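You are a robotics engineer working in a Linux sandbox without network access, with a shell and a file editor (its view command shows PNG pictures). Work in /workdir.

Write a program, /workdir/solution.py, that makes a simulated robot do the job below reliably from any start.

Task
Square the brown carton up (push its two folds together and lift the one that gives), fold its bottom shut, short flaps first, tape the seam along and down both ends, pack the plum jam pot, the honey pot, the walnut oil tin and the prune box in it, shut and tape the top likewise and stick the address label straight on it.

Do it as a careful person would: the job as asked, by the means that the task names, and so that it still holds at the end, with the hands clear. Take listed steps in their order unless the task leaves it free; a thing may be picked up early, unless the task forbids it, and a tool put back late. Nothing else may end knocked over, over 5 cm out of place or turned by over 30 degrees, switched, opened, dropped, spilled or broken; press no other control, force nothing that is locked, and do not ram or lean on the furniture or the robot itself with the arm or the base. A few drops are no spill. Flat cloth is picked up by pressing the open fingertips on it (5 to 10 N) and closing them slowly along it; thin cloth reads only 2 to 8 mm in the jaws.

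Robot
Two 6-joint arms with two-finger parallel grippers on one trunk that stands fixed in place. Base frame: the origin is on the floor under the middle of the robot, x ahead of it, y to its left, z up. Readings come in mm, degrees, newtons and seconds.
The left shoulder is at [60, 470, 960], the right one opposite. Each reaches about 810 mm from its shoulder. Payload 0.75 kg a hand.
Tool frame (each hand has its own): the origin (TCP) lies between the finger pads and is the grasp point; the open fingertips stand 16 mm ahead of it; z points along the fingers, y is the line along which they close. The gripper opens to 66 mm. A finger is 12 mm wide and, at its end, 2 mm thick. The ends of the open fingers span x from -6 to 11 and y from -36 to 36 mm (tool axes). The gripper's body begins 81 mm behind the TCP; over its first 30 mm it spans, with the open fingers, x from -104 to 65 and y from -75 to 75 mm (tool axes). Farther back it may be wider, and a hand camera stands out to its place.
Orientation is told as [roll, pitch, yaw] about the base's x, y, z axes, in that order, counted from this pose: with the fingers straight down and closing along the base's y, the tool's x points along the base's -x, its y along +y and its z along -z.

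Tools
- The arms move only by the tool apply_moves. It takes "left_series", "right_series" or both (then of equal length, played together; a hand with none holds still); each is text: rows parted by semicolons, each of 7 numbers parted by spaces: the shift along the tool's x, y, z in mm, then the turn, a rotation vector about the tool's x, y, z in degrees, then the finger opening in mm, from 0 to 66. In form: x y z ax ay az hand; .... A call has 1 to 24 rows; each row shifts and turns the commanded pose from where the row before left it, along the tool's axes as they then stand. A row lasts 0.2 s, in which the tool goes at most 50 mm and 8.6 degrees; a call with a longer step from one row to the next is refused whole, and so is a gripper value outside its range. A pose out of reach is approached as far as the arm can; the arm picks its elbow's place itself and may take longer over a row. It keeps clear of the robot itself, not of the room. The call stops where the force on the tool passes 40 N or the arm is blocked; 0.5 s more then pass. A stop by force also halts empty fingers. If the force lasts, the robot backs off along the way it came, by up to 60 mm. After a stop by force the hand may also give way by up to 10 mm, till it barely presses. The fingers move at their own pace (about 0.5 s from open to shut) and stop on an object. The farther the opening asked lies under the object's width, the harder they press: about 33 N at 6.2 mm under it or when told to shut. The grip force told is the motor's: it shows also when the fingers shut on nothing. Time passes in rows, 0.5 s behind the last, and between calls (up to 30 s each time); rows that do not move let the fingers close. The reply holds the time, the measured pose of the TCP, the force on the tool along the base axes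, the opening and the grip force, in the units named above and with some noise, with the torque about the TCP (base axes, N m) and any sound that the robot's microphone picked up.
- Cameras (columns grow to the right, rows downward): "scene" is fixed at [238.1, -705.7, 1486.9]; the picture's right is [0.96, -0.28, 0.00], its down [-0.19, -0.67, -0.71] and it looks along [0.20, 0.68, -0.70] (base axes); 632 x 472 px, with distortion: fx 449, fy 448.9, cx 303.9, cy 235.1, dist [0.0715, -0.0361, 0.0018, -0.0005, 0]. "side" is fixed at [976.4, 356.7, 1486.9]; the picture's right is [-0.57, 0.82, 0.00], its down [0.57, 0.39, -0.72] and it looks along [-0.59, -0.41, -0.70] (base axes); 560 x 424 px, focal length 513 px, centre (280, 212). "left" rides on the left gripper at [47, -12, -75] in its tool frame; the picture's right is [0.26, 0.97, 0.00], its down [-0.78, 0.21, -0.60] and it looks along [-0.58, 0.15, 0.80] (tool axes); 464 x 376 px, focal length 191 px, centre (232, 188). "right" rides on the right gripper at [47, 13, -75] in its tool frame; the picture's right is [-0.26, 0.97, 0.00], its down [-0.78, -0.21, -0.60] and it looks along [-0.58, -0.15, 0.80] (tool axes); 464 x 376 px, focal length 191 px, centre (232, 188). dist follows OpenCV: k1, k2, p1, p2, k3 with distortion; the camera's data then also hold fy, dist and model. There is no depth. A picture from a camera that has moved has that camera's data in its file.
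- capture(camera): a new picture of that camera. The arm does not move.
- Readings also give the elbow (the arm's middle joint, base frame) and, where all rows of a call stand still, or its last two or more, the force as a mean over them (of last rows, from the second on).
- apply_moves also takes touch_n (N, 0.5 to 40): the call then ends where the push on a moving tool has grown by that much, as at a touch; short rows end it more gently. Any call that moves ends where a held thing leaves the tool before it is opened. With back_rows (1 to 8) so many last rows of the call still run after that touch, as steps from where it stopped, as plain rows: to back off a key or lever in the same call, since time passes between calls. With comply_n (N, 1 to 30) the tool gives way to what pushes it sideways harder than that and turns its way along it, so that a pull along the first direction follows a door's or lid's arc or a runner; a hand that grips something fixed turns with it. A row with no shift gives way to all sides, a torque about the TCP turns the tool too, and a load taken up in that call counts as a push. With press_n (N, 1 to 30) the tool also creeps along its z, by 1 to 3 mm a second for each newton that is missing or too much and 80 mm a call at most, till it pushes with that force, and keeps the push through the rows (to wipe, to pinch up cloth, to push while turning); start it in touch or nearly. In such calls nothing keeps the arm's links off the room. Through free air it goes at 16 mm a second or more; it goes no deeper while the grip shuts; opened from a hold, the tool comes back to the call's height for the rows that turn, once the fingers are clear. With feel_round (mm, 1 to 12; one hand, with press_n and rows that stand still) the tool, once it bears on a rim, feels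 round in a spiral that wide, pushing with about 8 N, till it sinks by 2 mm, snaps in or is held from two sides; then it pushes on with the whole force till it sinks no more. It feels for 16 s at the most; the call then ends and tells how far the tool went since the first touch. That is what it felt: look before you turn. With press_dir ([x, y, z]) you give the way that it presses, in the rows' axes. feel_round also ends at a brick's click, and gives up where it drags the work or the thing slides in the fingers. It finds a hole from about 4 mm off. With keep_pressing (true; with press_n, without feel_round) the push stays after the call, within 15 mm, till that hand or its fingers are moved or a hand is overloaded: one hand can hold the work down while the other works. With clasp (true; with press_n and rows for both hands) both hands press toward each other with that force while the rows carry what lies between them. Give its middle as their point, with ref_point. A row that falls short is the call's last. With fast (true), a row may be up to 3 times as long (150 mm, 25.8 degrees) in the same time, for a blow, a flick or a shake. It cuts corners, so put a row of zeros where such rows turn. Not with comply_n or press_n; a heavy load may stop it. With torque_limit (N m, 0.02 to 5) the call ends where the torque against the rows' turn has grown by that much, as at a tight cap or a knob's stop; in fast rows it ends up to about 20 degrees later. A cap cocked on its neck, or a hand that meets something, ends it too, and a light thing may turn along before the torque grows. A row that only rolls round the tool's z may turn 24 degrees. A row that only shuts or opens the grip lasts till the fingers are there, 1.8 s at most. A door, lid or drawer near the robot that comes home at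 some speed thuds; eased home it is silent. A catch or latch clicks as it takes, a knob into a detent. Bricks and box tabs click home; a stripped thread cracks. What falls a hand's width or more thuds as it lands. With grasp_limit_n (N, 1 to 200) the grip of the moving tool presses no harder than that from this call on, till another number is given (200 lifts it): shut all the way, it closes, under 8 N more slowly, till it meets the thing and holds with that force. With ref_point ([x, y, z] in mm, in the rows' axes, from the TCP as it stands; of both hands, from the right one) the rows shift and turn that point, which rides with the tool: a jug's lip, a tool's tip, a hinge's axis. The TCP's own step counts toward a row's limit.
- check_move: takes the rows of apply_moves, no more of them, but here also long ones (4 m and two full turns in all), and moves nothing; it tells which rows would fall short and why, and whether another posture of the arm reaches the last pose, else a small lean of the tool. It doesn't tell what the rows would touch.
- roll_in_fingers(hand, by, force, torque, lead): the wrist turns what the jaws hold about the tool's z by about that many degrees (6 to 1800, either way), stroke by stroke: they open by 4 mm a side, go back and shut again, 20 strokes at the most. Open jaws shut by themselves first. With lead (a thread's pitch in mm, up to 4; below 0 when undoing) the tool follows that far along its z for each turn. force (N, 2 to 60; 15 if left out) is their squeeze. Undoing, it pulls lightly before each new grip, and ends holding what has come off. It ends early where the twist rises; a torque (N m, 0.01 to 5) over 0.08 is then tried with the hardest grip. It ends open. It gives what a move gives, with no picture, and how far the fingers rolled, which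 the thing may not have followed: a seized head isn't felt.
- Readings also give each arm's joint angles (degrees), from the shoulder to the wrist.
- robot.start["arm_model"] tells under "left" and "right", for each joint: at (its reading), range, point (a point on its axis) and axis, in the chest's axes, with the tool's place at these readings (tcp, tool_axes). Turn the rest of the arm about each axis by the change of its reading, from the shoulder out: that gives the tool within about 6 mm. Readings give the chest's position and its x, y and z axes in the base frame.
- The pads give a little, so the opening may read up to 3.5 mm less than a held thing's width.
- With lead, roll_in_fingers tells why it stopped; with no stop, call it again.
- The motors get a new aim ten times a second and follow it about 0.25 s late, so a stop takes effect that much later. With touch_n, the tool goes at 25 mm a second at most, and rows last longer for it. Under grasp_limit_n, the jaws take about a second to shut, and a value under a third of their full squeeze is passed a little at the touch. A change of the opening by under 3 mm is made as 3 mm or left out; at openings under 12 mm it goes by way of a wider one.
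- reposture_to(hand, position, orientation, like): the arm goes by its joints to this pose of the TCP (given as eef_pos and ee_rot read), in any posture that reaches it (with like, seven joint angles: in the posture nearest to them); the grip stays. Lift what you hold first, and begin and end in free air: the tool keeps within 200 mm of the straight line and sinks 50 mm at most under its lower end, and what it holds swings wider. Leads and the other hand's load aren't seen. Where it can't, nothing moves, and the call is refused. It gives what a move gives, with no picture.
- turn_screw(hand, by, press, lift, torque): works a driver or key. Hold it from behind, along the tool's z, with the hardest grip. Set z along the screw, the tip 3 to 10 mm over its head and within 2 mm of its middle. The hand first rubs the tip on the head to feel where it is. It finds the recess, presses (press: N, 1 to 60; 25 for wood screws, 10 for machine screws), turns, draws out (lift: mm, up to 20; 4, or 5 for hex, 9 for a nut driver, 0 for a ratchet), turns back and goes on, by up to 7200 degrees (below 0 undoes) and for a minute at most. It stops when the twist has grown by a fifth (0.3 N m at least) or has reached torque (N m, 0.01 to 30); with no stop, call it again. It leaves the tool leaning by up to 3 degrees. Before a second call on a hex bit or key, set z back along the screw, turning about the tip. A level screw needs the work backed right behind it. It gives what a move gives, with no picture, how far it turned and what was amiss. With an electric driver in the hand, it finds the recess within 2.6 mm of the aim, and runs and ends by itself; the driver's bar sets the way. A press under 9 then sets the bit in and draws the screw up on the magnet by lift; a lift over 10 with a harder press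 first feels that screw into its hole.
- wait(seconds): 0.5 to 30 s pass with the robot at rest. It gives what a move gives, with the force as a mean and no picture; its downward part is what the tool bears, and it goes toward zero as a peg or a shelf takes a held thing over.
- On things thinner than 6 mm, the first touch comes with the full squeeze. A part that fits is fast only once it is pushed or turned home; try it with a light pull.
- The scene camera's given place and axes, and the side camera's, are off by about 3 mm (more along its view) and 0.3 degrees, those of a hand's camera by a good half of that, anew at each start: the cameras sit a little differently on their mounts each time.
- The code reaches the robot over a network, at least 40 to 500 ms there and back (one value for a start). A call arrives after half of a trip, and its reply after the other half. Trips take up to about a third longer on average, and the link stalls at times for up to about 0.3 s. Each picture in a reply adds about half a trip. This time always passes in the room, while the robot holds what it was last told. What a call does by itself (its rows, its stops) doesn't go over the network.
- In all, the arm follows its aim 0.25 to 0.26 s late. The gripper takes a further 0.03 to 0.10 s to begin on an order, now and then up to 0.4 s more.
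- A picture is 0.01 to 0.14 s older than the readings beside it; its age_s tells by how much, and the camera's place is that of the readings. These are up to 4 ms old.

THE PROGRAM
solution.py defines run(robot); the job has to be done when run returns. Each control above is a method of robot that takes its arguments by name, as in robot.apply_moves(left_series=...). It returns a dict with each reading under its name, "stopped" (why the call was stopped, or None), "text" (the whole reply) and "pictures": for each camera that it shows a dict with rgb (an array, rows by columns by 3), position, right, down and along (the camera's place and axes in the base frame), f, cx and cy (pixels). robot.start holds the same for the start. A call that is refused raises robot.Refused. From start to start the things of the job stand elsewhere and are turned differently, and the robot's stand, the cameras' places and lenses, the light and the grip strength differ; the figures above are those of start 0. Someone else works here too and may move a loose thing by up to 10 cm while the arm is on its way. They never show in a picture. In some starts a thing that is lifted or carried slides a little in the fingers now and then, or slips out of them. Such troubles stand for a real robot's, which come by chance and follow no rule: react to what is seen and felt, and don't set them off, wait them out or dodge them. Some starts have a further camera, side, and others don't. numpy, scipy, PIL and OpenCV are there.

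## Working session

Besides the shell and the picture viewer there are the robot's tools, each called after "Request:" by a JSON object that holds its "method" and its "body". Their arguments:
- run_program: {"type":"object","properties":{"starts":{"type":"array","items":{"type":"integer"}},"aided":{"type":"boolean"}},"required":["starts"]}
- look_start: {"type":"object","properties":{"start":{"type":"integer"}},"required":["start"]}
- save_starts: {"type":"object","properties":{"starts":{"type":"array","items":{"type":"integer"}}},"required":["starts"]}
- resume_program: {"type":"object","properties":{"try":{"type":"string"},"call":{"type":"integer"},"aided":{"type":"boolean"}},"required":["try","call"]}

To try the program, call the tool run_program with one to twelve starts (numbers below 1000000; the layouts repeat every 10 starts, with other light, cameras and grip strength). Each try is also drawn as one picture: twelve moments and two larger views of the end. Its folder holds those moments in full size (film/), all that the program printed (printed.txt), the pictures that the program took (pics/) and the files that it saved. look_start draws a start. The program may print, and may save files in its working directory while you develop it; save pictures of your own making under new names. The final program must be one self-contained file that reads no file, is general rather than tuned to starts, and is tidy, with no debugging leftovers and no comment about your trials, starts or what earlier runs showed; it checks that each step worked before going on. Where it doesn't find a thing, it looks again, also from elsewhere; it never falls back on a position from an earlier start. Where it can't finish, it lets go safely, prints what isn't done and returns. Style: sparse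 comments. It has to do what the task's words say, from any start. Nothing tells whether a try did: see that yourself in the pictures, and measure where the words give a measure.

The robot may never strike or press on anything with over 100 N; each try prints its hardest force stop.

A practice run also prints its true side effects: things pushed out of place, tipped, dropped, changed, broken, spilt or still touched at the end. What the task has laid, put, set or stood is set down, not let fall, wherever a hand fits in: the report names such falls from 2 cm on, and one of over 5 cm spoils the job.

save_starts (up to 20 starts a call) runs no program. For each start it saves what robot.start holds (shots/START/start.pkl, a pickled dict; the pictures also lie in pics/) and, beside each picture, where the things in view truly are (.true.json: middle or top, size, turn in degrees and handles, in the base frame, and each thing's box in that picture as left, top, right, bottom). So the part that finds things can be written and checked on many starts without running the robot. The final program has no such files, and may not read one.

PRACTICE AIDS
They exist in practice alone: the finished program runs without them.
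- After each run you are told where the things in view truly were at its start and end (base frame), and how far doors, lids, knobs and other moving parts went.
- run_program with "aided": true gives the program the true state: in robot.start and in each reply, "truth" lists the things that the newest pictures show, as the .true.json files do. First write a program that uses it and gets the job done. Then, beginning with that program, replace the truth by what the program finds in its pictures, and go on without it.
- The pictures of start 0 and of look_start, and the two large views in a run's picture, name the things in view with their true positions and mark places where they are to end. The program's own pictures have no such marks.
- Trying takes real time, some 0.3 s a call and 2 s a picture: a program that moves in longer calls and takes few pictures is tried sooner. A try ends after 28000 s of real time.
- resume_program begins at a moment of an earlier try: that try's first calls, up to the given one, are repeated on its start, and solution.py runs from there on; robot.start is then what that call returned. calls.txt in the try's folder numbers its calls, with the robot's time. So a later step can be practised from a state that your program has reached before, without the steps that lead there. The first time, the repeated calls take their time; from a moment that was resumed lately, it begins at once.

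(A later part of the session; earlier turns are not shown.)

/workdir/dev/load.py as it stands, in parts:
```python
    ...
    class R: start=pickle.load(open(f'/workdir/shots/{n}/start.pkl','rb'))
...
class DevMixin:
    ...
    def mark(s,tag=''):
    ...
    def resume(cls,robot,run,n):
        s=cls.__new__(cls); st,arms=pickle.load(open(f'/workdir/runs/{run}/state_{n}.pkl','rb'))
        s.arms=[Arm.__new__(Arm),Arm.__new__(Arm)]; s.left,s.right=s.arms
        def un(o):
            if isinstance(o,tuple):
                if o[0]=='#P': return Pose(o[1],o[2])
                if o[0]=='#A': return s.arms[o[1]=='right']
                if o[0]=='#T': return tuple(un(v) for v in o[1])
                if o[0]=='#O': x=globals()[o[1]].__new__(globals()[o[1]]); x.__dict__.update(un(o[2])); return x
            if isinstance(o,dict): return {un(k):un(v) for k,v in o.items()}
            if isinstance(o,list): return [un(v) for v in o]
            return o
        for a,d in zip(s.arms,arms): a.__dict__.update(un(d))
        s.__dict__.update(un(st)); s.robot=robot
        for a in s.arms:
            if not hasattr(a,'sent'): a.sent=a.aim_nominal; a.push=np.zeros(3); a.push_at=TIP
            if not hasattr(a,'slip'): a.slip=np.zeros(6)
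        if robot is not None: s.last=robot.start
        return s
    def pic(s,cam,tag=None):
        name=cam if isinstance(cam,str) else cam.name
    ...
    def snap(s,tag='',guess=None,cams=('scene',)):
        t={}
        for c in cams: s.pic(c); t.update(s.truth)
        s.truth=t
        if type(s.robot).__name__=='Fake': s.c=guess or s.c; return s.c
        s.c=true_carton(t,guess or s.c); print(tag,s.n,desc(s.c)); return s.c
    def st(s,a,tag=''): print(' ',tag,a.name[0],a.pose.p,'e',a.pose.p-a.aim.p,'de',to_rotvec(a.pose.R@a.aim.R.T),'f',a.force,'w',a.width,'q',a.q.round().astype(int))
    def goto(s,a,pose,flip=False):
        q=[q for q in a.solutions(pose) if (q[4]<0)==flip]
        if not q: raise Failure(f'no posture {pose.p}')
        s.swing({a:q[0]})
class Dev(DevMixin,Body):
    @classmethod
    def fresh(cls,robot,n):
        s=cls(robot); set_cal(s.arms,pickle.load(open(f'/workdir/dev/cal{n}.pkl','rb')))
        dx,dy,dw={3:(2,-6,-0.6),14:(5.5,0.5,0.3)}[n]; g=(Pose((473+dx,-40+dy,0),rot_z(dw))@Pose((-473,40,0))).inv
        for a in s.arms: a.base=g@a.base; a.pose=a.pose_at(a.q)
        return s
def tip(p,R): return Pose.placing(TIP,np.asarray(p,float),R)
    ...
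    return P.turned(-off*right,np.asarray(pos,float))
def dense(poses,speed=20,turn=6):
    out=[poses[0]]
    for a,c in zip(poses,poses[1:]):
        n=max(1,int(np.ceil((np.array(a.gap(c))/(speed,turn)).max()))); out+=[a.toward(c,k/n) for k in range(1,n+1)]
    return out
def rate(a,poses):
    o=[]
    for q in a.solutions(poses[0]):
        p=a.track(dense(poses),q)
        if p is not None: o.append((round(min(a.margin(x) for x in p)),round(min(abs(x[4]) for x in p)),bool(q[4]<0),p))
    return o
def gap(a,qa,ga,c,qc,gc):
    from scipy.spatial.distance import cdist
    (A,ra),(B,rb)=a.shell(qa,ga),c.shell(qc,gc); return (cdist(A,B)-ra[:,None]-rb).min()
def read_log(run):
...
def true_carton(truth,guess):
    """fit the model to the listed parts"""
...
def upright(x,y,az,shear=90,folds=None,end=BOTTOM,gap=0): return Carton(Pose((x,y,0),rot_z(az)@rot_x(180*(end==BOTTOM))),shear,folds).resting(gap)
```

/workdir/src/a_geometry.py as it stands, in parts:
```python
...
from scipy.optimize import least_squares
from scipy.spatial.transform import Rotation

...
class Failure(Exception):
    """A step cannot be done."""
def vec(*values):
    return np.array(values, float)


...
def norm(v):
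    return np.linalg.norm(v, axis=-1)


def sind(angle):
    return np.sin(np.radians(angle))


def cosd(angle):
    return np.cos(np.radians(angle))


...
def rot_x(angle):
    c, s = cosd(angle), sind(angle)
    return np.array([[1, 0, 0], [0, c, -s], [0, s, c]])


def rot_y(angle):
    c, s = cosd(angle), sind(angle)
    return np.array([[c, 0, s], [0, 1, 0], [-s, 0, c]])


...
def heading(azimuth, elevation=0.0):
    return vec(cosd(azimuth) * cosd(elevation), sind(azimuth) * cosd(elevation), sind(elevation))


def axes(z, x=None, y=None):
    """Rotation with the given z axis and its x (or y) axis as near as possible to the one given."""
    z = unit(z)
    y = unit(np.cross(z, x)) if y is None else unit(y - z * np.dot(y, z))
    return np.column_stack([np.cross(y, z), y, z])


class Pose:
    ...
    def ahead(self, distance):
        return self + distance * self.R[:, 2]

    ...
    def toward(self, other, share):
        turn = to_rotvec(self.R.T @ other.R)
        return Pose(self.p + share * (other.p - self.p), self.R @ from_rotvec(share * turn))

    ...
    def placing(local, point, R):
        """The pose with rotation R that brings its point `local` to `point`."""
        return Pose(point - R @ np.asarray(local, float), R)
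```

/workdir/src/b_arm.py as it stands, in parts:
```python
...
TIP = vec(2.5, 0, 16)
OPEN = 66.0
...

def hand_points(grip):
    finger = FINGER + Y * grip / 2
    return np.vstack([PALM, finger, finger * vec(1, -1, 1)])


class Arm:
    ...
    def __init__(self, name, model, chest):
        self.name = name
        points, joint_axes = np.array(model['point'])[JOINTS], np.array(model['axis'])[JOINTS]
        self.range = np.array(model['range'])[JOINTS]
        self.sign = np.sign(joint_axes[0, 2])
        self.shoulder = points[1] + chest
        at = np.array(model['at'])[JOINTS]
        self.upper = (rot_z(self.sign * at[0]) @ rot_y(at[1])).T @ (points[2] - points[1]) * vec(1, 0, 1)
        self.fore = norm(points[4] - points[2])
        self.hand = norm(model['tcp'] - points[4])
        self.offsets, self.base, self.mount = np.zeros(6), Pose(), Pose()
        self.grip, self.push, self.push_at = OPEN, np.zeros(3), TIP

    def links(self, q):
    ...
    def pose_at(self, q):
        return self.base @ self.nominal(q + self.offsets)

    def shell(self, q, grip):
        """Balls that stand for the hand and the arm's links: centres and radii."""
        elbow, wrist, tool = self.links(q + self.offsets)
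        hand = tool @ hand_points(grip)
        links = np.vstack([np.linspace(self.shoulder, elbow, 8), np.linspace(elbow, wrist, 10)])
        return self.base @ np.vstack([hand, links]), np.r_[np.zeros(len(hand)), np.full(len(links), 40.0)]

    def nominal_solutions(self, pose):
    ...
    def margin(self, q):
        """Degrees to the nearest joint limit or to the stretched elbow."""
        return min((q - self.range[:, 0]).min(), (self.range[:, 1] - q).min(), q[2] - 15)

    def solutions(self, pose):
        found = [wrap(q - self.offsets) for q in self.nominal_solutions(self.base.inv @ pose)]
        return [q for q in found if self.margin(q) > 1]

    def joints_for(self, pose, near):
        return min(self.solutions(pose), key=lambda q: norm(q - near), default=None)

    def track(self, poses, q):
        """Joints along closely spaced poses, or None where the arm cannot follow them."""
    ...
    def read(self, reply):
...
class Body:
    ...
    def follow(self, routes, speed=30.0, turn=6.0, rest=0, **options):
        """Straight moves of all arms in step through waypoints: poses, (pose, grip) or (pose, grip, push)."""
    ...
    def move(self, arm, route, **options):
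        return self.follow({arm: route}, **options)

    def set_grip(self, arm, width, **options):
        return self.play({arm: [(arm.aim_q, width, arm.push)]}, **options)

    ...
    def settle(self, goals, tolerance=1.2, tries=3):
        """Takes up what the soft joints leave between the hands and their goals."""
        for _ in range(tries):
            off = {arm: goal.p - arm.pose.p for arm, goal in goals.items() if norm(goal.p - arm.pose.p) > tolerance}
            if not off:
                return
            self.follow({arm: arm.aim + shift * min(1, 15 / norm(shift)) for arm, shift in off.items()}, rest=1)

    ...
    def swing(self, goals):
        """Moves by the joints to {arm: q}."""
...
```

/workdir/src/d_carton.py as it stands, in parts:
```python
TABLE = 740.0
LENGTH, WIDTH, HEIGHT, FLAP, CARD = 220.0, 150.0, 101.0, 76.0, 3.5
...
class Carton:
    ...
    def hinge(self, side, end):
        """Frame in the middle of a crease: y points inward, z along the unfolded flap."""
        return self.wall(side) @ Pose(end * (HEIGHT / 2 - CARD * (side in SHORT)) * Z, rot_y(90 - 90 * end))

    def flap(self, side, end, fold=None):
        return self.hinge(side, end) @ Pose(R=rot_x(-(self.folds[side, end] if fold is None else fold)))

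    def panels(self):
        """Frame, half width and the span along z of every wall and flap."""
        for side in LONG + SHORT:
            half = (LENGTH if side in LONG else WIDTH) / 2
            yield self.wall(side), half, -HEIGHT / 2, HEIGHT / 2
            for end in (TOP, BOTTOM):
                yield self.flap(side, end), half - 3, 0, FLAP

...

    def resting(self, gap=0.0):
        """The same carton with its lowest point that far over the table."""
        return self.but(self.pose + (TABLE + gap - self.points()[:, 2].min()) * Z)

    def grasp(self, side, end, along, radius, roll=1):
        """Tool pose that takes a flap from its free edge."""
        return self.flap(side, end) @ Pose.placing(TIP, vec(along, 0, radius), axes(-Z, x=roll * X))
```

```bash
cd /workdir
cat > solution.py <<'E'
exec(open('/workdir/dev/load.py').read())
def run(robot):
    b=Dev.resume(robot,'031_start3',177); L=b.left; R=b.right; BB,FB=('back',BOTTOM),('front',BOTTOM)
    c=b.c; g=c.flap(*BB).inv@(R.pose@TIP); gr=lambda c:c.grasp(*BB,g[0],g[2],-1)
    b.goto(L,Pose((380,330,1080),DOWN))
    b.move(R,[gr(upright(420,-30,44,90,{BB:f})) for f in (-20,-10,0)],speed=8,turn=4); b.snap('0')
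    b.move(R,[gr(upright(415,20,70,90,{BB:0},gap=3))],speed=12,turn=4); G=gr(upright(415,20,70,90,{BB:10})); b.move(R,G,speed=6); b.settle({R:G}); b.snap('10')
    b.move(R,gr(upright(415,20,70,90,{BB:-15})),speed=6); b.set_grip(R,50); b.move(R,R.aim.ahead(-60)); c=b.snap('free',upright(415,20,70,90,{BB:-15})); b.mark('free')
    def hand(c,side,y,z,tilt=0,grip=66):
        roll=1 if side=='left' else -1
        Rm=rot_x(tilt)@axes(-Z,x=ROLL[side]*X); local=vec(2.5,0,16)+Y*np.sign(Rm[1,1])*grip/2
        return c.hinge(side,BOTTOM)@Pose.placing(local,vec(0,y,z),Rm)
    ROLL={'left':1,'right':1}; S={L:'left',R:'right'}
    def arc(c,side,a,r=46,tilt=12): return hand(c,side,r*sind(a)-4*cosd(a),r*cosd(a)+2*sind(a),tilt)
    if type(robot).__name__=='Fake':
        for a in S:
            for ro in (1,-1):
                ROLL[S[a]]=ro; ps=[hand(c,S[a],-30,95,12),hand(c,S[a],-28,46,12)]+[arc(c,S[a],k) for k in range(0,121,15)]; print(a.name,ro,[o[:3] for o in rate(a,ps)],ps[-1].R[:,0],ps[-1].R[:,2],file=__import__('sys').stderr)
        ROLL.update(left=1,right=1)
    for a in S: b.goto(a,hand(c,S[a],-30,95,12))
    b.follow({a:hand(c,S[a],-28,46,12) for a in S},speed=15); b.settle({a:hand(c,S[a],-28,46,12) for a in S})
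    b.follow({a:[arc(c,S[a],k) for k in (0,15,30,45)] for a in S},speed=6,rest=1); b.snap('45'); b.st(L); b.st(R)
    b.follow({a:[arc(c,S[a],k) for k in (60,75,90,105,115)] for a in S},speed=6,rest=1); b.settle({a:arc(c,S[a],115) for a in S}); b.snap('115',cams=('left','right','scene')); b.st(L); b.st(R); b.mark('115')
    b.follow({a:[arc(c,S[a],k) for k in (100,85,70,55)]+[hand(c,S[a],20,90,12)] for a in S},speed=10,rest=1); c=b.snap('rel',cams=('left','right','scene')); b.mark('rel')
E
python dev/dry.py
```

```text
Traceback (most recent call last):
  File "/workdir/dev/dry.py", line 31, in <module>
    runpy.run_path('/workdir/solution.py')['run'](Fake(int(sys.argv[1]) if len(sys.argv)>1 else 3))
    ~~~~~~~~~~~~~~~~~~~~~~~~~~~~~~~~~~~~~~~~~~~~~^^^^^^^^^^^^^^^^^^^^^^^^^^^^^^^^^^^^^^^^^^^^^^^^^^
  File "/workdir/solution.py", line 8, in run
    b.move(R,gr(upright(415,20,70,90,{BB:-15})),speed=6); b.set_grip(R,50); b.move(R,R.aim.ahead(-60)); c=b.snap('free',upright(415,20,70,90,{BB:-15})); b.mark('free')
    ~~~~~~^^^^^^^^^^^^^^^^^^^^^^^^^^^^^^^^^^^^^^^^^^^^^^
  File "/workdir/src/b_arm.py", line 209, in move
    return self.follow({arm: route}, **options)
           ~~~~~~~~~~~^^^^^^^^^^^^^^^^^^^^^^^^^
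  File "/workdir/src/b_arm.py", line 204, in follow
    raise Failure(f'the {arm.name} hand cannot reach {np.round(goal.p)}')
<run_path>.Failure: the right hand cannot reach [473. -86. 971.]
```

```bash
cd /workdir; sed -i "s/upright(415,20,70,/upright(405,5,66,/g; s/b.move(R,gr(upright(405,5,66,90,{BB:-15})),speed=6)/b.move(R,gr(upright(405,5,66,90,{BB:-3})),speed=6)/" solution.py; python dev/dry.py
```

```text
dry okleft 1 [(27, 79, False), (2, 74, True)] [-0.9  0.4  0. ] [-0.1 -0.2 -1. ]
left -1 [(1, 78, False), (3, 73, True)] [ 0.9 -0.4  0. ] [-0.1 -0.2 -1. ]
right 1 [(48, 54, False)] [ 0.9 -0.4  0. ] [ 0.1  0.2 -1. ]
right -1 [(48, 54, False)] [-0.9  0.4 -0. ] [ 0.1  0.2 -1. ]
```

Request:
{"method": "resume_program", "body": {"try": "031_start3", "call": 177, "aided": true}}

```text
start 3: the program ran to its end; ended at 304 s after 35 calls; force stops 1, the hardest at 54 N; side effects: none; picture: runs/032_start3/film.png
truly, at the start (base frame, mm): brown carton middle [473.0, 35.0, 742.0], turned -90.0 degrees; plum jam pot middle [407.0, 255.0, 771.0], turned -152.0 degrees; brown carton inside top [428.0, 35.0, 818.0], turned -90.0 degrees; honey pot middle [384.0, 364.0, 771.0], turned 133.0 degrees; walnut oil tin middle [505.0, 248.0, 770.0], turned 145.0 degrees; prune box middle [498.0, 345.0, 760.0], turned 54.0 degrees; address label middle [410.0, -340.0, 815.0], turned -90.0 degrees; brown carton back bottom flap middle [384.0, -115.0, 751.0], turned to 0.0 degrees (shut 90.0, open 0.0); brown carton left bottom flap middle [388.0, 70.0, 748.0], turned to 0.0 degrees (shut 90.0, open 0.0); brown carton right bottom flap middle [388.0, -150.0, 744.0], turned to -0.0 degrees (shut 90.0, open 0.0); brown carton front bottom flap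 middle [384.0, 35.0, 742.0], turned to 0.0 degrees (shut 90.0, open 0.0); brown carton left wall middle [473.0, 70.0, 748.0], turned to 2.0 degrees (shut 90.0, open 0.0); brown carton back wall middle [473.0, -115.0, 751.0], turned to 178.0 degrees (shut 90.0, open 0.0); brown carton right wall middle [473.0, -150.0, 744.0], turned to 2.0 degrees (shut 90.0, open 0.0); brown carton left top flap middle [558.0, 70.0, 748.0], turned to 0.0 degrees (shut 90.0, open 0.0); red tape gun middle [677.0, 211.0, 769.0], turned -90.0 degrees
truly, at the end (base frame, mm): brown carton middle [334.0, 27.0, 866.0], turned -111.0 degrees; plum jam pot middle [407.0, 256.0, 771.0], turned -153.0 degrees; brown carton inside top [405.0, -1.0, 911.0], turned -111.0 degrees; honey pot middle [384.0, 364.0, 771.0], turned 133.0 degrees; walnut oil tin middle [502.0, 276.0, 770.0], turned 138.0 degrees; prune box middle [499.0, 349.0, 760.0], turned 58.0 degrees; address label middle [410.0, -340.0, 815.0], turned -90.0 degrees; brown carton left bottom flap middle [443.0, 96.0, 951.0], turned to 1.4 degrees (shut 90.0, open 0.0); brown carton right bottom flap middle [373.0, -88.0, 941.0], turned to 42.5 degrees (shut 90.0, open 0.0); brown carton front bottom flap middle [330.0, 28.0, 955.0], turned to -5.3 degrees (shut 90.0, open 0.0); brown carton right wall middle [362.0, -111.0, 866.0], turned to 84.9 degrees (shut 90.0, open 0.0); brown carton back bottom flap middle [479.0, -44.0, 955.0], turned to -11.8 degrees (shut 90.0, open 0.0); brown carton left wall middle [443.0, 97.0, 866.0], turned to 84.9 degrees (shut 90.0, open 0.0); brown carton back wall middle [472.0, -41.0, 866.0], turned to 95.1 degrees (shut 90.0, open 0.0); brown carton right top flap middle [362.0, -111.0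, 782.0], turned to -0.3 degrees (shut 90.0, open 0.0); brown carton left top flap middle [443.0, 97.0, 782.0], turned to 0.5 degrees (shut 90.0, open 0.0)
truly, parts that move: brown carton back bottom flap turns from 90 (shut) to 0 (open) degrees: 0 at the start, -53 to 9.8 on the way, -11.8 at the end; brown carton left bottom flap turns from 90 (shut) to 0 (open) degrees: 0 at the start, 0 to 13.1 on the way, 1.4 at the end; brown carton right bottom flap turns from 90 (shut) to 0 (open) degrees: -0 at the start, -0 to 77.1 on the way, 42.5 at the end; brown carton front bottom flap turns from 90 (shut) to 0 (open) degrees: 0 at the start, -18.1 to 0 on the way, -5.3 at the end; brown carton left wall turns from 90 (shut) to 0 (open) degrees: 2 at the start, 2 to 135 on the way, 84.9 at the end; brown carton back wall turns from 90 (shut) to 0 (open) degrees: 178 at the start, 45 to 178 on the way, 95.1 at the end; brown carton right wall turns from 90 (shut) to 0 (open) degrees: 2 at the start, 2 to 135 on the way, 84.9 at the end; brown carton left top flap turns from 90 (shut) to 0 (open) degrees: 0 at the start, 0 to 0.5 on the way, 0.5 at the end
0 180 p[420.2 -29.5 869.6] az43.9 up[0.01, -0.02, -1.0] sh88 fb=-5 bb=-3
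10 186 p[408.8   9.4 867.3] az65.8 up[0.0, 0.01, -1.0] sh87 fb=-5 bb=10
free 190 p[408.8   8.7 866.3] az66.3 up[-0.0, -0.0, -1.0] sh85 fb=-5 bb=-7
MARK free 191
45 199 p[412.1   7.  866.4] az65.8 up[-0.0, 0.0, -1.0] sh85 fb=-5 bb=-7 lb=13 rb=31
   l [473.3 128.2 954.3] e [14.3 13.2 -1.6] de [-0.1 -0.   1.6] f [-3.4  9.8  6.9] w 49.0 q [36 39 52  9 90  7]
   r [362.1 -99.3 964.9] e [ 3.3 -1.9  8.6] de [ 0.7 -0.5 -0.7] f [ -7.1 -11.6   2.5] w 50.0 q [  50   16   87    3   63 -100]
  >> 201 stopped in row 2 (right hand): the force on the tool passed its limit  []
115 206 p[414.4  -4.8 866.2] az66.0 up[-0.0, 0.0, -1.0] sh86 fb=-5 bb=-7 lb=12 rb=74
   l [478.8 124.7 920.2] e [19.3 16.9 10.9] de [-0.7 -1.   2.9] f [20.5 -6.2  3.6] w 49.0 q [36 37 62  9 77 10]
   r [375.9 -87.1 935. ] e [11.1 -1.3 29.4] de [ 1.8 -2.3 -0.9] f [-3.9 -8.2 38.4] w 51.3 q [ 50  18  91   2  52 -99]
MARK 115 207
rel 211 p[402.6  -7.  866.4] az68.8 up[0.0, 0.0, -1.0] sh85 fb=-5 bb=-12 rb=42
MARK rel 212
```

```bash
cd /workdir; cat > solution.py <<'E'
exec(open('/workdir/dev/load.py').read())
def run(robot):
    b=Dev.resume(robot,'032_start3',191); L=b.left; R=b.right; c=b.c; S={L:'left',R:'right'}
    def hand(side,y,z,tilt=0,grip=66):
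        Rm=rot_x(tilt)@axes(-Z,x=X); local=vec(2.5,0,16)+Y*np.sign(Rm[1,1])*grip/2
        return c.hinge(side,BOTTOM)@Pose.placing(local,vec(0,y,z),Rm)
    def arc(side,a,r=48,load=1):
        T=5.8*(min(a,12)+0.33*max(0,a-12))*load
        return hand(side,r*sind(a)-4*cosd(a),r*cosd(a)+2*sind(a),12+8*min(1,a/120)),66,c.hinge(side,BOTTOM).R@vec(0,cosd(a),-sind(a))*T/r
    for a in S: a.grip=66; b.goto(a,hand(S[a],-30,95,12))
    b.follow({a:hand(S[a],-28,48,12) for a in S},speed=15); b.settle({a:hand(S[a],-28,48,12) for a in S})
    def rep(t):
        cc=b.snap(t)
        for a in S: print('   ',a.name,cc.hinge(S[a],BOTTOM).inv@(a.pose@vec(2.5,-a.width/2,16)),a.pose.p-a.aim.p,a.width)
    b.follow({a:[arc(S[a],k) for k in (0,15,30,45)] for a in S},speed=6,rest=1); rep('45')
    b.follow({a:[arc(S[a],k) for k in (60,75,90)] for a in S},speed=6,rest=1); rep('90')
    b.follow({a:[arc(S[a],k) for k in (105,118)] for a in S},speed=6,rest=1); rep('118'); b.mark('118')
    b.follow({a:[arc(S[a],k) for k in (130,138)] for a in S},speed=6,rest=1); rep('138')
    b.follow({a:[(hand(S[a],27,-39,20,w),w,-3*Z) for w in (55,44)]+[(hand(S[a],23,-41,20,24),24,-3*Z)] for a in S},speed=6,rest=2); rep('pinch'); b.mark('pinch')
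    b.follow({a:[(hand(S[a],32,-34,20,50),50,-3*Z)]+[arc(S[a],k,load=l) for k,l in ((120,.5),(105,.2),(90,0))]+[hand(S[a],42,60,15)] for a in S},speed=10,rest=1); c=b.snap('rel',cams=('left','right','scene')); b.mark('rel')
E
python dev/dry.py
```

```text
dry ok
```

Request:
{"method": "resume_program", "body": {"try": "032_start3", "call": 191, "aided": true}}

```text
start 3: the program ran to its end; ended at 306 s after 22 calls; force stops 0; side effects: none; picture: runs/033_start3/film.png
truly, at the start (base frame, mm): brown carton middle [473.0, 35.0, 742.0], turned -90.0 degrees; plum jam pot middle [407.0, 255.0, 771.0], turned -152.0 degrees; brown carton inside top [428.0, 35.0, 818.0], turned -90.0 degrees; honey pot middle [384.0, 364.0, 771.0], turned 133.0 degrees; walnut oil tin middle [505.0, 248.0, 770.0], turned 145.0 degrees; prune box middle [498.0, 345.0, 760.0], turned 54.0 degrees; address label middle [410.0, -340.0, 815.0], turned -90.0 degrees; brown carton back bottom flap middle [384.0, -115.0, 751.0], turned to 0.0 degrees (shut 90.0, open 0.0); brown carton left bottom flap middle [388.0, 70.0, 748.0], turned to 0.0 degrees (shut 90.0, open 0.0); brown carton right bottom flap middle [388.0, -150.0, 744.0], turned to -0.0 degrees (shut 90.0, open 0.0); brown carton front bottom flap middle [384.0, 35.0, 742.0], turned to 0.0 degrees (shut 90.0, open 0.0); brown carton left wall middle [473.0, 70.0, 748.0], turned to 2.0 degrees (shut 90.0, open 0.0); brown carton back wall middle [473.0, -115.0, 751.0], turned to 178.0 degrees (shut 90.0, open 0.0); brown carton right wall middle [473.0, -150.0, 744.0], turned to 2.0 degrees (shut 90.0, open 0.0); brown carton left top flap middle [558.0, 70.0, 748.0], turned to 0.0 degrees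 (shut 90.0, open 0.0); red tape gun middle [677.0, 211.0, 769.0], turned -90.0 degrees
truly, at the end (base frame, mm): brown carton middle [343.0, 44.0, 866.0], turned -115.0 degrees; plum jam pot middle [407.0, 256.0, 771.0], turned -153.0 degrees; brown carton inside top [413.0, 11.0, 911.0], turned -115.0 degrees; honey pot middle [384.0, 364.0, 771.0], turned 133.0 degrees; walnut oil tin middle [502.0, 276.0, 770.0], turned 138.0 degrees; prune box middle [499.0, 349.0, 760.0], turned 58.0 degrees; address label middle [410.0, -340.0, 815.0], turned -90.0 degrees; brown carton left bottom flap middle [441.0, 75.0, 913.0], turned to 91.0 degrees (shut 90.0, open 0.0); brown carton right bottom flap middle [381.0, -59.0, 916.0], turned to 86.0 degrees (shut 90.0, open 0.0); brown carton left wall middle [459.0, 109.0, 866.0], turned to 87.4 degrees (shut 90.0, open 0.0); brown carton right wall middle [363.0, -93.0, 866.0], turned to 87.4 degrees (shut 90.0, open 0.0); brown carton front bottom flap middle [340.0, 46.0, 955.0], turned to -5.8 degrees (shut 90.0, open 0.0); brown carton back bottom flap middle [483.0, -30.0, 955.0], turned to -7.2 degrees (shut 90.0, open 0.0); brown carton back wall middle [479.0, -28.0, 866.0], turned to 92.6 degrees (shut 90.0, open 0.0); brown carton left top flap middle [459.0, 109.0, 782.0], turned to 0.5 degrees (shut 90.0, open 0.0); brown carton right top flap middle [363.0, -93.0, 782.0], turned to -0.3 degrees (shut 90.0, open 0.0)
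truly, parts that move: brown carton back bottom flap turns from 90 (shut) to 0 (open) degrees: 0 at the start, -32.3 to 9.8 on the way, -7.2 at the end; brown carton left bottom flap turns from 90 (shut) to 0 (open) degrees: 0 at the start, 0 to 160.5 on the way, 91 at the end; brown carton right bottom flap turns from 90 (shut) to 0 (open) degrees: -0 at the start, -0 to 154.9 on the way, 86 at the end; brown carton front bottom flap turns from 90 (shut) to 0 (open) degrees: 0 at the start, -5.9 to 0 on the way, -5.8 at the end; brown carton left wall turns from 90 (shut) to 0 (open) degrees: 2 at the start, 2 to 88.5 on the way, 87.4 at the end; brown carton back wall turns from 90 (shut) to 0 (open) degrees: 178 at the start, 91.5 to 178 on the way, 92.6 at the end; brown carton right wall turns from 90 (shut) to 0 (open) degrees: 2 at the start, 2 to 88.5 on the way, 87.4 at the end; brown carton left top flap turns from 90 (shut) to 0 (open) degrees: 0 at the start, 0 to 0.5 on the way, 0.5 at the end
45 198 p[411.1   5.4 866.4] az66.3 up[-0.0, -0.0, -1.0] sh85 fb=-5 bb=-7 lb=40 rb=40
    left [-1.1 22.8 31.3] [ 6.5  3.2 -3.8] 64.9
    right [-0.9 31.1 40.2] [ 1.5 -2.3  4.8] 64.9
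90 200 p[408.    3.5 866.4] az66.4 up[0.0, 0.0, -1.0] sh87 fb=-6 bb=-7 lb=95 rb=85
    left [-1.  39.2 -3.2] [ 5.   1.4 -5. ] 65.6
    right [-0.6 52.1  4.8] [-1.  -0.4  2.5] 65.6
118 202 p[406.6   1.7 866.4] az66.0 up[0.0, -0.0, -1.0] sh87 fb=-6 bb=-7 lb=131 rb=114
    left [  1.3  35.5 -30.6] [ 2.3  0.5 -9.6] 66.0
    right [ -1.3  48.4 -20.8] [-3.  -2.   0.2] 66.0
MARK 118 203
138 205 p[406.7   1.  866.4] az65.8 up[0.0, -0.0, -1.0] sh87 fb=-6 bb=-7 lb=154 rb=132
    left [  1.3  23.  -45.3] [  3.9   2.8 -10.5] 66.0
    right [ -1.6  39.3 -34.2] [-3.1 -2.6  0.4] 66.0
pinch 207 p[410.3   6.4 867. ] az65.4 up[-0.0, 0.0, -1.0] sh86 fb=-6 bb=-7 lb=160 rb=155
    left [  2.4  20.5 -53. ] [  1.9   0.  -11.1] 23.1
    right [ -0.8  20.8 -41.9] [-1.6 -3.  -0.3] 23.8
MARK pinch 208
rel 212 p[411.    8.1 866.5] az64.6 up[0.0, 0.0, -1.0] sh87 fb=-6 bb=-7 lb=91 rb=86
MARK rel 213
```

```bash
cd /workdir
for r in 013 014 015; do echo "== $r"; cat runs/${r}_start3/solution.py; cut -c1-170 runs/${r}_start3/printed.txt | tail -22; done
```

```text
== 013
exec(open('/workdir/dev/load.py').read())
def run(robot):
    b=Dev.fresh(robot,3); L=b.left; R=b.right
    b.goto(R,Pose((300,-400,1050),DOWN))
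    T=vec(635,65,775)
    for z,x,d in ((heading(-30,-60),Z,75),(heading(-80,-50),Z,70),(heading(-10,-45),Z,70),(heading(-45,-72),-X,60),(heading(-45,-72),-Y,60)):
        P=tip(T-d*z,axes(z,x=x))
        try:
            b.goto(L,P+40*Z); b.move(L,P); b.pic(L); b.move(L,P+60*Z)
        except Failure as e: print(e)
    P=Pose((659,245,765),axes(-Z,y=X))
    print(L.solutions(P),L.solutions(Pose(P.p,axes(-Z,y=-X))))
    b.mark()
no posture [620.8  81.7 887.8]
no posture [618.5  84.  886.7]
[] []
MARK  16
== 014
exec(open('/workdir/dev/load.py').read())
def run(robot):
    b=Dev.fresh(robot,3); L=b.left; R=b.right
    b.goto(R,Pose((300,-400,1050),DOWN))
    G=Pose((630,62,769),np.column_stack([Y,X,-Z]))
    gam=15; H=Pose((192,30,2),rot_y(-gam))
    P=(G@H); P=P.turned(-22*Y,P.p)
    b.goto(L,P.ahead(-70)+20*Z); b.move(L,P.ahead(-50)); b.pic(L); b.move(L,(P,50),speed=12); b.settle({L:P}); b.st(L); b.pic(L); b.mark('pre')
    b.set_grip(L,0); b.st(L); b.pic(L); b.show('grip','gun')
    b.move(L,P+30*Z,speed=8,rest=2); b.st(L); b.pic(L); b.show('up','gun'); b.pic('side')
    b.move(L,P+100*Z-60*X,speed=10,rest=2); b.st(L); b.pic(L); b.show('up','gun'); b.pic('side')
    b.call('wait',seconds=5); b.st(L); b.pic(L); b.show('up','gun'); print(b.last['text'])
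    b.mark()
   l [660.5 254.  766.2] e [-1.1  0.6  0.1] de [-0.1  0.6 -0.2] f [-10.4   3.8   4.2] w 50.0 q [ 18  57  58  10  44 -84]
MARK pre 8
   l [661.8 253.1 767.9] e [ 0.2 -0.2  1.8] de [-0.   0.4 -0. ] f [-11.2   4.    4.5] w 22.1 q [ 18  57  58   9  44 -84]
grip 10  ltf=0 ftf=0 lw=2 lbf=0 fbf=0 btf=0 ([671.0, 211.0, 779.0], -91.0, 17)
   l [654.2 255.2 770.7] e [ -5.8   1.2 -26.3] de [ 0.6  2.5 -0.1] f [ 21.   -6.9 -12.8] w 22.1 q [ 18  56  58   9  46 -83]
up 12  ltf=0 ftf=0 lw=2 lbf=0 fbf=0 btf=0 ([664.0, 213.0, 780.0], -91.0, 15)
   l [597.7 255.3 844.8] e [ -2.3   1.3 -22.2] de [ 1.   2.4 -0.5] f [ 17.9  -5.9 -10.8] w 21.8 q [ 20  38  78   8  44 -81]
up 15 ([465.0, 33.0, 742.0], -86.0, 0) ltf=0 ftf=0 lw=2 lbf=0 fbf=0 ([614.0, 210.0, 836.0], -83.0, 28)
   l [597.5 255.3 846.2] e [ -2.5   1.3 -20.8] de [ 0.9  2.3 -0.4] f [ 15.3  -5.2 -10.4] w 21.8 q [ 20  38  78   8  44 -81]
up 18 ([465.0, 33.0, 742.0], -86.0, 0) ltf=0 ftf=0 lw=2 lbf=0 fbf=0 ([613.0, 210.0, 837.0], -83.0, 28)
taken
MARK  19
== 015
exec(open('/workdir/dev/load.py').read())
def run(robot):
    b=Dev.resume(robot,'014_start3',19); L=b.left; R=b.right
    H=Pose((192,30,2),rot_y(-38)); az=85; be=55
    def P(s,z,be=be): return gunpose(vec(465,-70,z)+s*heading(az),az,be)@H
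    b.move(L,L.aim+100*Z)
    b.goto(L,P(0,860)); b.goto(R,look_pose(R,vec(380,-210,850),vec(465,-30,780)))
    def snap(t): b.st(L,t); b.pic(R); b.show(t,'gun'); print('    roller',(L.pose@H.inv).p,'tq',b.last.get('left_torque'))
    b.move(L,P(0,810),rest=2); snap('above'); b.pic(L); b.mark('above')
    for z in (790,775,760,745):
        b.move(L,P(0,z),speed=5,rest=2); snap(f'z{z}')
    for s in (30,60,110):
        b.move(L,P(s,745),speed=8,rest=2); snap(f's{s}')
    b.mark('laid')
    b.move(L,P(130,810),speed=8,rest=2); snap('lift'); b.pic(L)
    print(list(b.truth))
z775 31  bbf=0 bw=178 rbf=-0 rw=2 btf=0 rtf=-0 fbf=0 lw=2 lbf=0 ([466.0, -23.0, 911.0], -93.0, 91)
    roller [466.2 -65.4 770.4] tq None
  z760 l [476.   13.9 943.2] e [ 1.5 -1.2  8.8] de [-1.  -0.3  0.9] f [-0.9  0.3  6.1] w 21.8 q [ 55  29  91 -88  25 -40]
z760 33  bbf=0 bw=178 rbf=-0 rw=2 btf=0 rtf=-0 fbf=0 lw=2 lbf=0 ([468.0, -26.0, 909.0], -92.0, 91)
    roller [468.6 -74.4 770.3] tq None
  z745 l [478.7  13.6 935.3] e [ 4.3 -1.4 15.8] de [-3.1 -0.2  1.8] f [ 0.7 -0.6  9.3] w 22.1 q [ 55  30  92 -95  25 -31]
z745 35  bbf=0 bw=178 rbf=0 rw=2 btf=0 rtf=-0 fbf=0 lw=2 ltf=0 ([471.0, -29.0, 905.0], -92.0, 90)
    roller [472.8 -81.1 765.7] tq None
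  s30 l [476.3  38.5 923.6] e [-0.7 -6.4  4.1] de [-3.1  1.   1.7] f [ 5.2 -9.1  1.4] w 23.5 q [  53   28   98 -104   23  -22]
s30 37  bbf=0 bw=178 rbf=0 rw=2 btf=0 rtf=0 lw=2 fbf=0 ltf=0 ([468.0, -6.0, 899.0], -92.0, 90)
    roller [466.7 -56.2 754.2] tq None
  s60 l [479.7  68.8 924.2] e [-0.  -6.   4.8] de [-2.8  0.8  1.5] f [ 5.2 -8.6  1.3] w 23.5 q [  50   24  103 -114   22  -13]
s60 39  bbf=0 rbf=0 bw=178 rw=2 btf=0 lw=2 rtf=0 fbf=0 ltf=0 ([471.0, 24.0, 899.0], -93.0, 90)
    roller [470.2 -25.  754.3] tq None
  s110 l [485.4 119.  923.4] e [ 1.3 -5.6  3.9] de [-2.9  0.7  1.8] f [ 5.3 -7.   1.1] w 23.5 q [  45   20  112 -133   20    4]
s110 41  bbf=0 rbf=0 bw=178 rw=2 btf=0 rtf=0 lw=2 fbf=0 ltf=0 ([476.0, 75.0, 899.0], -92.0, 90)
    roller [476.6  24.9 753.6] tq None
MARK laid 42
  lift l [484.6 144.2 966.2] e [ -1.1  -0.3 -18.3] de [ 2.1  0.6 -0.8] f [  8.5  -8.8 -10.2] w 21.8 q [  42   12  112 -103   13  -34]
lift 44  bbf=0 rbf=0 bw=178 rw=2 btf=0 rtf=0 fbf=0 lbf=0 lw=2 ([473.0, 106.0, 929.0], -95.0, 90)
    roller [472.2  65.7 788.9] tq None
['plum jam pot', 'c inside', 'honey pot', 'walnut oil tin', 'prune box', 'address label', 'red tape gun', 'c back bottom flap', 'c right bottom flap', 'c back wall', 'c r
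```

```bash
cd /workdir; cat > solution.py <<'E'
exec(open('/workdir/dev/load.py').read())
def run(robot):
    b=Dev.resume(robot,'033_start3',208); L=b.left; R=b.right; c=b.c; S={L:'left',R:'right'}; ALL=('left','right','scene')
    def hand(side,y,z,tilt=0,grip=66):
        Rm=rot_x(tilt)@axes(-Z,x=X); local=vec(2.5,0,16)+Y*np.sign(Rm[1,1])*grip/2
        return c.hinge(side,BOTTOM)@Pose.placing(local,vec(0,y,z),Rm)
    def arc(side,a,r=48,load=1):
        T=5.8*(min(a,12)+0.33*max(0,a-12))*load
        return hand(side,r*sind(a)-4*cosd(a),r*cosd(a)+2*sind(a),12+8*min(1,a/120)),66,c.hinge(side,BOTTOM).R@vec(0,cosd(a),-sind(a))*T/r
    c1=upright(415,15,52,87,c.folds); M=c1.pose@c.pose.inv
    b.follow({a:(M@a.aim,a.grip,0*Z) for a in S},speed=8,turn=3,rest=1); c=b.snap('yawed',c1)
    b.follow({a:[(hand(S[a],32,-34,20,50),50,-3*Z)]+[arc(S[a],k,load=l) for k,l in ((120,.5),(105,.2),(90,0))]+[hand(S[a],42,45,25)] for a in S},speed=10,rest=1)
    b.goto(L,tip(vec(380,200,1030),axes(heading(-40,-50),x=Z))); b.goto(R,tip(vec(440,-130,1030),axes(heading(95,-45),x=Z))); c=b.snap('rel',cams=ALL); b.mark('rel')
    S={L:'front',R:'back'}; az=c.pose.yaw
    RM={L:axes(heading(az-90,-50),x=Z),R:axes(heading(az+48,-42),x=Z)}
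    def pt(a,y,z,u=0): return tip(c.hinge(S[a],BOTTOM)@vec(0,y,z)+u*c.pose.R[:,0],RM[a])
    def larc(a,k,r=52,load=1,u=0):
        T=8.0*(min(k+6,12)+0.33*max(0,k-6))*load
        return pt(a,r*sind(k)-7*cosd(k),r*cosd(k)+7*sind(k),u),0,c.hinge(S[a],BOTTOM).R@vec(0,cosd(k),-sind(k))*T/r
    def rep(t):
        cc=b.snap(t)
        for a in S: print('   ',a.name,cc.hinge(S[a],BOTTOM).inv@(a.pose@TIP),a.pose.p-a.aim.p,a.force)
    b.follow({a:[(pt(a,-40,100),0),pt(a,-30,52)] for a in S},speed=15); b.settle({a:pt(a,-30,52) for a in S})
    b.follow({a:[larc(a,k) for k in (-6,10,25,45)] for a in S},speed=6,rest=1); rep('45')
    b.follow({a:[larc(a,k) for k in (60,75,90)] for a in S},speed=6,rest=1); rep('90'); b.mark('90')
    b.follow({a:[larc(a,k) for k in (100,110)] for a in S},speed=4,rest=1); rep('110')
    b.follow({a:[larc(a,k,load=l) for k,l in ((90,.6),(70,.3),(50,0))]+[pt(a,10,80)] for a in S},speed=8,rest=1); c=b.snap('rel',cams=ALL); b.mark('rel')
E
python dev/dry.py
```

```text
call 211 gap 136 palm [254. 254.] margin [ 5. 57.] q4 [108, 45]
Traceback (most recent call last):
  File "/workdir/dev/dry.py", line 31, in <module>
    runpy.run_path('/workdir/solution.py')['run'](Fake(int(sys.argv[1]) if len(sys.argv)>1 else 3))
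    ~~~~~~~~~~~~~~~~~~~~~~~~~~~~~~~~~~~~~~~~~~~~~^^^^^^^^^^^^^^^^^^^^^^^^^^^^^^^^^^^^^^^^^^^^^^^^^^
  File "/workdir/solution.py", line 13, in run
    b.goto(L,tip(vec(380,200,1030),axes(heading(-40,-50),x=Z))); b.goto(R,tip(vec(440,-130,1030),axes(heading(95,-45),x=Z))); c=b.snap('rel',cams=ALL); b.mark('rel')
    ~~~~~~^^^^^^^^^^^^^^^^^^^^^^^^^^^^^^^^^^^^^^^^^^^^^^^^^^^^^
  File "<string>", line 89, in goto
<run_path>.Failure: no posture [ 370.7  207.8 1040.6]
```

```bash
cd /workdir; python - <<'E'
s=open('src/b_arm.py').read()
s=s.replace("""        self.grip, self.push, self.push_at = OPEN, np.zeros(3), TIP
""","""        self.grip, self.push, self.push_at, self.load = OPEN, np.zeros(3), TIP, np.zeros((0, 3))
""")
s=s.replace("""        hand = tool @ hand_points(grip)
""","""        hand = tool @ np.vstack([hand_points(grip), self.load])
""")
s=s.replace("""def hand_points(grip):""","""def dense(poses, speed=20.0, turn=6.0):
    """The poses with more between them."""
    filled = [poses[0]]
    for start, goal in zip(poses, poses[1:]):
        steps = int((np.array(start.gap(goal)) / (speed, turn)).max()) + 1
        filled += [start.toward(goal, k / steps) for k in range(1, steps + 1)]
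    return filled


def hand_points(grip):""")
open('src/b_arm.py','w').write(s)
s=open('dev/load.py').read()
i=s.index('def dense('); j=s.index('def rate(')
s=s[:i]+s[j:]
s=s.replace("            if not hasattr(a,'slip'): a.slip=np.zeros(6)\n","            if not hasattr(a,'slip'): a.slip=np.zeros(6)\n            if not hasattr(a,'load'): a.load=np.zeros((0,3))\n        if not hasattr(s,'things'): s.things={'goods':[(Pose((450,310,770)),vec(130,100,32))],'gun':[(Pose((677,211,769)),vec(63,154,29))],'feeder':[(Pose((445,-340,778)),vec(80,60,38))]}\n")
s=s.replace("class Dev(DevMixin,Body):","class Dev(DevMixin,Traveller):")
s=s.replace("s.c=true_carton(t,guess or s.c); print","s.c=true_carton(t,guess or s.c); s.things['carton']=s.c.boxes(); print").replace("s.c=guess or s.c; return s.c","s.c=guess or s.c; s.things['carton']=s.c.boxes(); return s.c")
open('dev/load.py','w').write(s)
s=open('src/d_carton.py').read()
s=s.replace("""    def resting(self""","""    def boxes(self):
        return [(frame @ Pose((low + high) / 2 * Z), vec(half, CARD / 2, (high - low) / 2)) for frame, half, low, high in self.panels()]

    def resting(self""")
open('src/d_carton.py','w').write(s)
s=open('src/a_geometry.py').read()
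s=s.replace("from scipy.spatial.transform","from scipy.spatial.distance import cdist\nfrom scipy.spatial.transform")
open('src/a_geometry.py','w').write(s)
E
cat > src/e_travel.py <<'E'
FURNITURE = [(Pose((800, 0, TABLE - 30)), vec(510, 1000, 30)),  # the table
             (Pose((-100, 0, 813)), vec(280, 700, 30)),  # the robot's platform
             (Pose((640, -170, TABLE), rot_y(20)) @ Pose((100, 0, 200)), vec(100, 240, 220))]  # the back of the bench


class Traveller(Body):
    """Finds free ways for the arms among the known things."""

    def __init__(self, robot):
        super().__init__(robot)
        self.things = {}

    def clearance(self, arm, joints):
        """Distance from the arm, at each of these postures, to the things and to the other arm."""
        other = self.right if arm is self.left else self.left
        centres, radii = other.shell(other.aim_q, other.grip)
        shells = [arm.shell(q, arm.grip) for q in joints]
        points, own = np.array([shell[0] for shell in shells]), shells[0][1]
        gaps = np.array([(cdist(each, centres) - radii).min(1) for each in points])
        for frame, half in FURNITURE + sum(self.things.values(), []):
            gaps = np.minimum(gaps, norm(np.maximum(np.abs(frame.inv @ points) - half, 0)))
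        return (gaps - own).min(1)

    def is_free(self, arm, corners, room):
        joints = np.vstack([np.linspace(a, b, int(np.abs((b - a) / (2, 2, 3, 6, 6, 12)).max()) + 2)
                            for a, b in zip(corners, corners[1:])])
        gaps = self.clearance(arm, joints)
        steps = np.arange(len(gaps))
        needed = np.minimum(room, np.minimum(gaps[0] - 2 + 2 * steps, gaps[-1] - 2 + 2 * steps[::-1]))
        return (gaps >= needed).all()

    def find_way(self, arm, goal, room=35.0):
        start, random = arm.aim_q, np.random.default_rng(0)

        def drawn_back(q, by):
            moved = arm.joints_for(arm.pose_at(q).ahead(-by[0]) + by[1] * Z, q)
            return q if moved is None or moved[4] * q[4] < 0 else moved

        retreats = [(0, 0), (60, 0), (0, 80), (50, 120), (120, 0), (0, 200)]
        ways = [[drawn_back(start, a), drawn_back(goal, b)] for a, b in sorted(itertools.product(retreats, retreats), key=np.sum)]
        for k in range(150):
            first, last = ways[k % 12]
            via = (first + last) / 2 + vec(-10, -15, 0, 0, 0, 0) + random.normal(size=6) * (20, 15, 20, 20, 20, 20)
            if arm.margin(via) > 3:
                ways.append([first, via, last])
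        return next((way + [goal] for way in ways if self.is_free(arm, [start, *way, goal], room)), None)

    def travel(self, arm, *routes):
        """Goes to the start of whichever route of poses suits the arm best, and returns that route."""
        options = []
        for route in routes:
            poses = dense(route if isinstance(route, list) else [route])
            for q in arm.solutions(poses[0]):
                path = arm.track(poses, q)
                if path:
                    ease = min(20, min(map(arm.margin, path))) + min(20, min(abs(each[4]) for each in path))
                    options.append((ease - norm(q - arm.aim_q) / 60 - 3 * (q[4] * arm.aim_q[4] < 0), q, route))
        for _, q, route in sorted(options, key=lambda option: -option[0]):
            way = self.find_way(arm, q)
            if way:
                if not all(self.swing({arm: corner}) for corner in way if norm(corner - arm.aim_q) > 0.1):
                    raise Failure(f'the {arm.name} arm was stopped on its way')
                return route
        raise Failure(f'the {arm.name} arm finds no way to {np.round(poses[0].p)}')
E
python - <<'E'
s=open('/workdir/solution.py').read()
s=s.replace("b.goto(L,tip(vec(380,200,1030),axes(heading(-40,-50),x=Z))); b.goto(R,tip(vec(440,-130,1030),axes(heading(95,-45),x=Z)));","b.travel(L,tip(vec(380,200,1030),axes(heading(-40,-50),x=-Z))); b.travel(R,tip(vec(440,-130,1030),axes(heading(95,-45),x=-Z)));")
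s=s.replace("RM={L:axes(heading(az-90,-50),x=Z),R:axes(heading(az+48,-42),x=Z)}","RM={L:axes(heading(az-90,-50),x=-Z),R:axes(heading(az+48,-42),x=-Z)}")
s=s.replace("c1=upright(415,15,52,87,c.folds)","c1=upright(412,25,52,87,c.folds)").replace("[hand(S[a],42,45,25)]","[hand(S[a],42,45,12)]")
open('/workdir/solution.py','w').write(s)
E
time python dev/dry.py
```

```text
  File "<stdin>", line 8
    s=s.replace("""def hand_points(grip):""","""def dense(poses, speed=20.0, turn=6.0):
                                             ^^^^^^^^^^^^^^^^^^^^^^^^^^^^^^^^^^^^^^^^^^
SyntaxError: invalid syntax. Perhaps you forgot a comma?
Traceback (most recent call last):
  File "/workdir/dev/dry.py", line 31, in <module>
    runpy.run_path('/workdir/solution.py')['run'](Fake(int(sys.argv[1]) if len(sys.argv)>1 else 3))
    ~~~~~~~~~~~~~~~~~~~~~~~~~~~~~~~~~~~~~~~~~~~~~^^^^^^^^^^^^^^^^^^^^^^^^^^^^^^^^^^^^^^^^^^^^^^^^^^
  File "/workdir/solution.py", line 13, in run
    b.travel(L,tip(vec(380,200,1030),axes(heading(-40,-50),x=-Z))); b.travel(R,tip(vec(440,-130,1030),axes(heading(95,-45),x=-Z))); c=b.snap('rel',cams=ALL); b.mark('rel')
    ^^^^^^^^
AttributeError: 'Dev' object has no attribute 'travel'

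real	0m0.432s
user	0m0.542s
sys	0m0.062s
```

```bash
cd /workdir; python - <<'E'
s=open('src/b_arm.py').read()
s=s.replace("self.grip, self.push, self.push_at = OPEN, np.zeros(3), TIP\n","self.grip, self.push, self.push_at, self.load = OPEN, np.zeros(3), TIP, np.zeros((0, 3))\n")
s=s.replace("hand = tool @ hand_points(grip)\n","hand = tool @ np.vstack([hand_points(grip), self.load])\n")
s=s.replace("def hand_points(grip):",'''def dense(poses, speed=20.0, turn=6.0):
    """The poses with more between them."""
    filled = [poses[0]]
    for start, goal in zip(poses, poses[1:]):
        steps = int((np.array(start.gap(goal)) / (speed, turn)).max()) + 1
        filled += [start.toward(goal, k / steps) for k in range(1, steps + 1)]
    return filled


def hand_points(grip):''')
open('src/b_arm.py','w').write(s)
s=open('dev/load.py').read()
i=s.index('def dense('); j=s.index('def rate(')
s=s[:i]+s[j:]
s=s.replace("            if not hasattr(a,'slip'): a.slip=np.zeros(6)\n","            if not hasattr(a,'slip'): a.slip=np.zeros(6)\n            if not hasattr(a,'load'): a.load=np.zeros((0,3))\n        if not hasattr(s,'things'): s.things={'goods':[(Pose((450,310,770)),vec(130,100,32))],'gun':[(Pose((677,211,769)),vec(63,154,29))],'feeder':[(Pose((445,-340,778)),vec(80,60,38))]}\n")
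s=s.replace("class Dev(DevMixin,Body):","class Dev(DevMixin,Traveller):")
s=s.replace("s.c=true_carton(t,guess or s.c); print","s.c=true_carton(t,guess or s.c); s.things['carton']=s.c.boxes(); print").replace("s.c=guess or s.c; return s.c","s.c=guess or s.c; s.things['carton']=s.c.boxes(); return s.c")
open('dev/load.py','w').write(s)
s=open('src/d_carton.py').read()
s=s.replace("    def resting(self","""    def boxes(self):
        return [(frame @ Pose((low + high) / 2 * Z), vec(half, CARD / 2, (high - low) / 2)) for frame, half, low, high in self.panels()]

    def resting(self""")
open('src/d_carton.py','w').write(s)
s=open('src/a_geometry.py').read()
s=s.replace("from scipy.spatial.transform","from scipy.spatial.distance import cdist\nfrom scipy.spatial.transform")
open('src/a_geometry.py','w').write(s)
E
time python dev/dry.py
```

```text
Traceback (most recent call last):
  File "/workdir/dev/dry.py", line 31, in <module>
    runpy.run_path('/workdir/solution.py')['run'](Fake(int(sys.argv[1]) if len(sys.argv)>1 else 3))
    ~~~~~~~~~~~~~~~~~~~~~~~~~~~~~~~~~~~~~~~~~~~~~^^^^^^^^^^^^^^^^^^^^^^^^^^^^^^^^^^^^^^^^^^^^^^^^^^
  File "/workdir/solution.py", line 13, in run
    b.travel(L,tip(vec(380,200,1030),axes(heading(-40,-50),x=-Z))); b.travel(R,tip(vec(440,-130,1030),axes(heading(95,-45),x=-Z))); c=b.snap('rel',cams=ALL); b.mark('rel')
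    ~~~~~~~~^^^^^^^^^^^^^^^^^^^^^^^^^^^^^^^^^^^^^^^^^^^^^^^^^^^^^^
  File "/workdir/src/e_travel.py", line 64, in travel
    raise Failure(f'the {arm.name} arm finds no way to {np.round(poses[0].p)}')
<run_path>.Failure: the left arm finds no way to [ 374.  205. 1044.]

real	0m4.167s
user	0m4.272s
sys	0m0.067s
```

```bash
cd /workdir; cat > tmp/t.py <<'E'
exec(open('/workdir/dev/load.py').read())
b=Dev.resume(None,'033_start3',208); L=b.left; R=b.right
P=tip(vec(380,200,1030),axes(heading(-40,-50),x=-Z)); print(L.nominal_solutions(P),L.solutions(P),L.aim_q, L.range.T)
for q in L.solutions(P): print(b.clearance(L,np.linspace(L.aim_q,q,10)))
E
python tmp/t.py
```

```text
[array([ 40.2, -13.1, 116.4,  -0.2,  36.7,   0.4]), array([  40.2,  -13.1,  116.4,  179.8,  -36.7, -179.6])] [array([ 40.6, -11.8, 114.9,  -2.7,  39.4,  -1. ])] [36.4 40.9 63.8 17.6 76.4  1. ] [[-175. -104.    2. -175. -105. -175.]
 [ 175.   70.  178.  175.  126.  175.]]
[76.7 76.7 76.7 76.7 76.7 76.7 76.7 76.7 76.7 76.7]
```

```bash
cd /workdir; cat > tmp/t.py <<'E'
exec(open('/workdir/dev/load.py').read())
b=Dev.resume(None,'033_start3',208); L=b.left; R=b.right
c=upright(412,25,52,87,b.c.folds); b.things['carton']=c.boxes()
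def hand(side,y,z,tilt=0,grip=66):
        Rm=rot_x(tilt)@axes(-Z,x=X); local=vec(2.5,0,16)+Y*np.sign(Rm[1,1])*grip/2
        return c.hinge(side,BOTTOM)@Pose.placing(local,vec(0,y,z),Rm)
L.aim_q=L.joints_for(hand('left',42,45,12),L.aim_q); R.aim_q=R.joints_for(hand('right',42,45,12),R.aim_q); L.grip=R.grip=66
P=tip(vec(380,200,1030),axes(heading(-40,-50),x=-Z))
for q in L.solutions(P): print(b.clearance(L,np.linspace(L.aim_q,q,20))); print(L.aim_q,b.find_way(L,q))
E
python tmp/t.py
```

```text
[34.7 41.6 48.8 56.  60.4 59.1 57.5 55.2 52.6 49.2 45.8 41.5 37.8 35.4 34.9 36.6 40.1 46.  52.7 59.9]
[ 37.4  50.3  28.6   9.  104.3  -2.4] None
```

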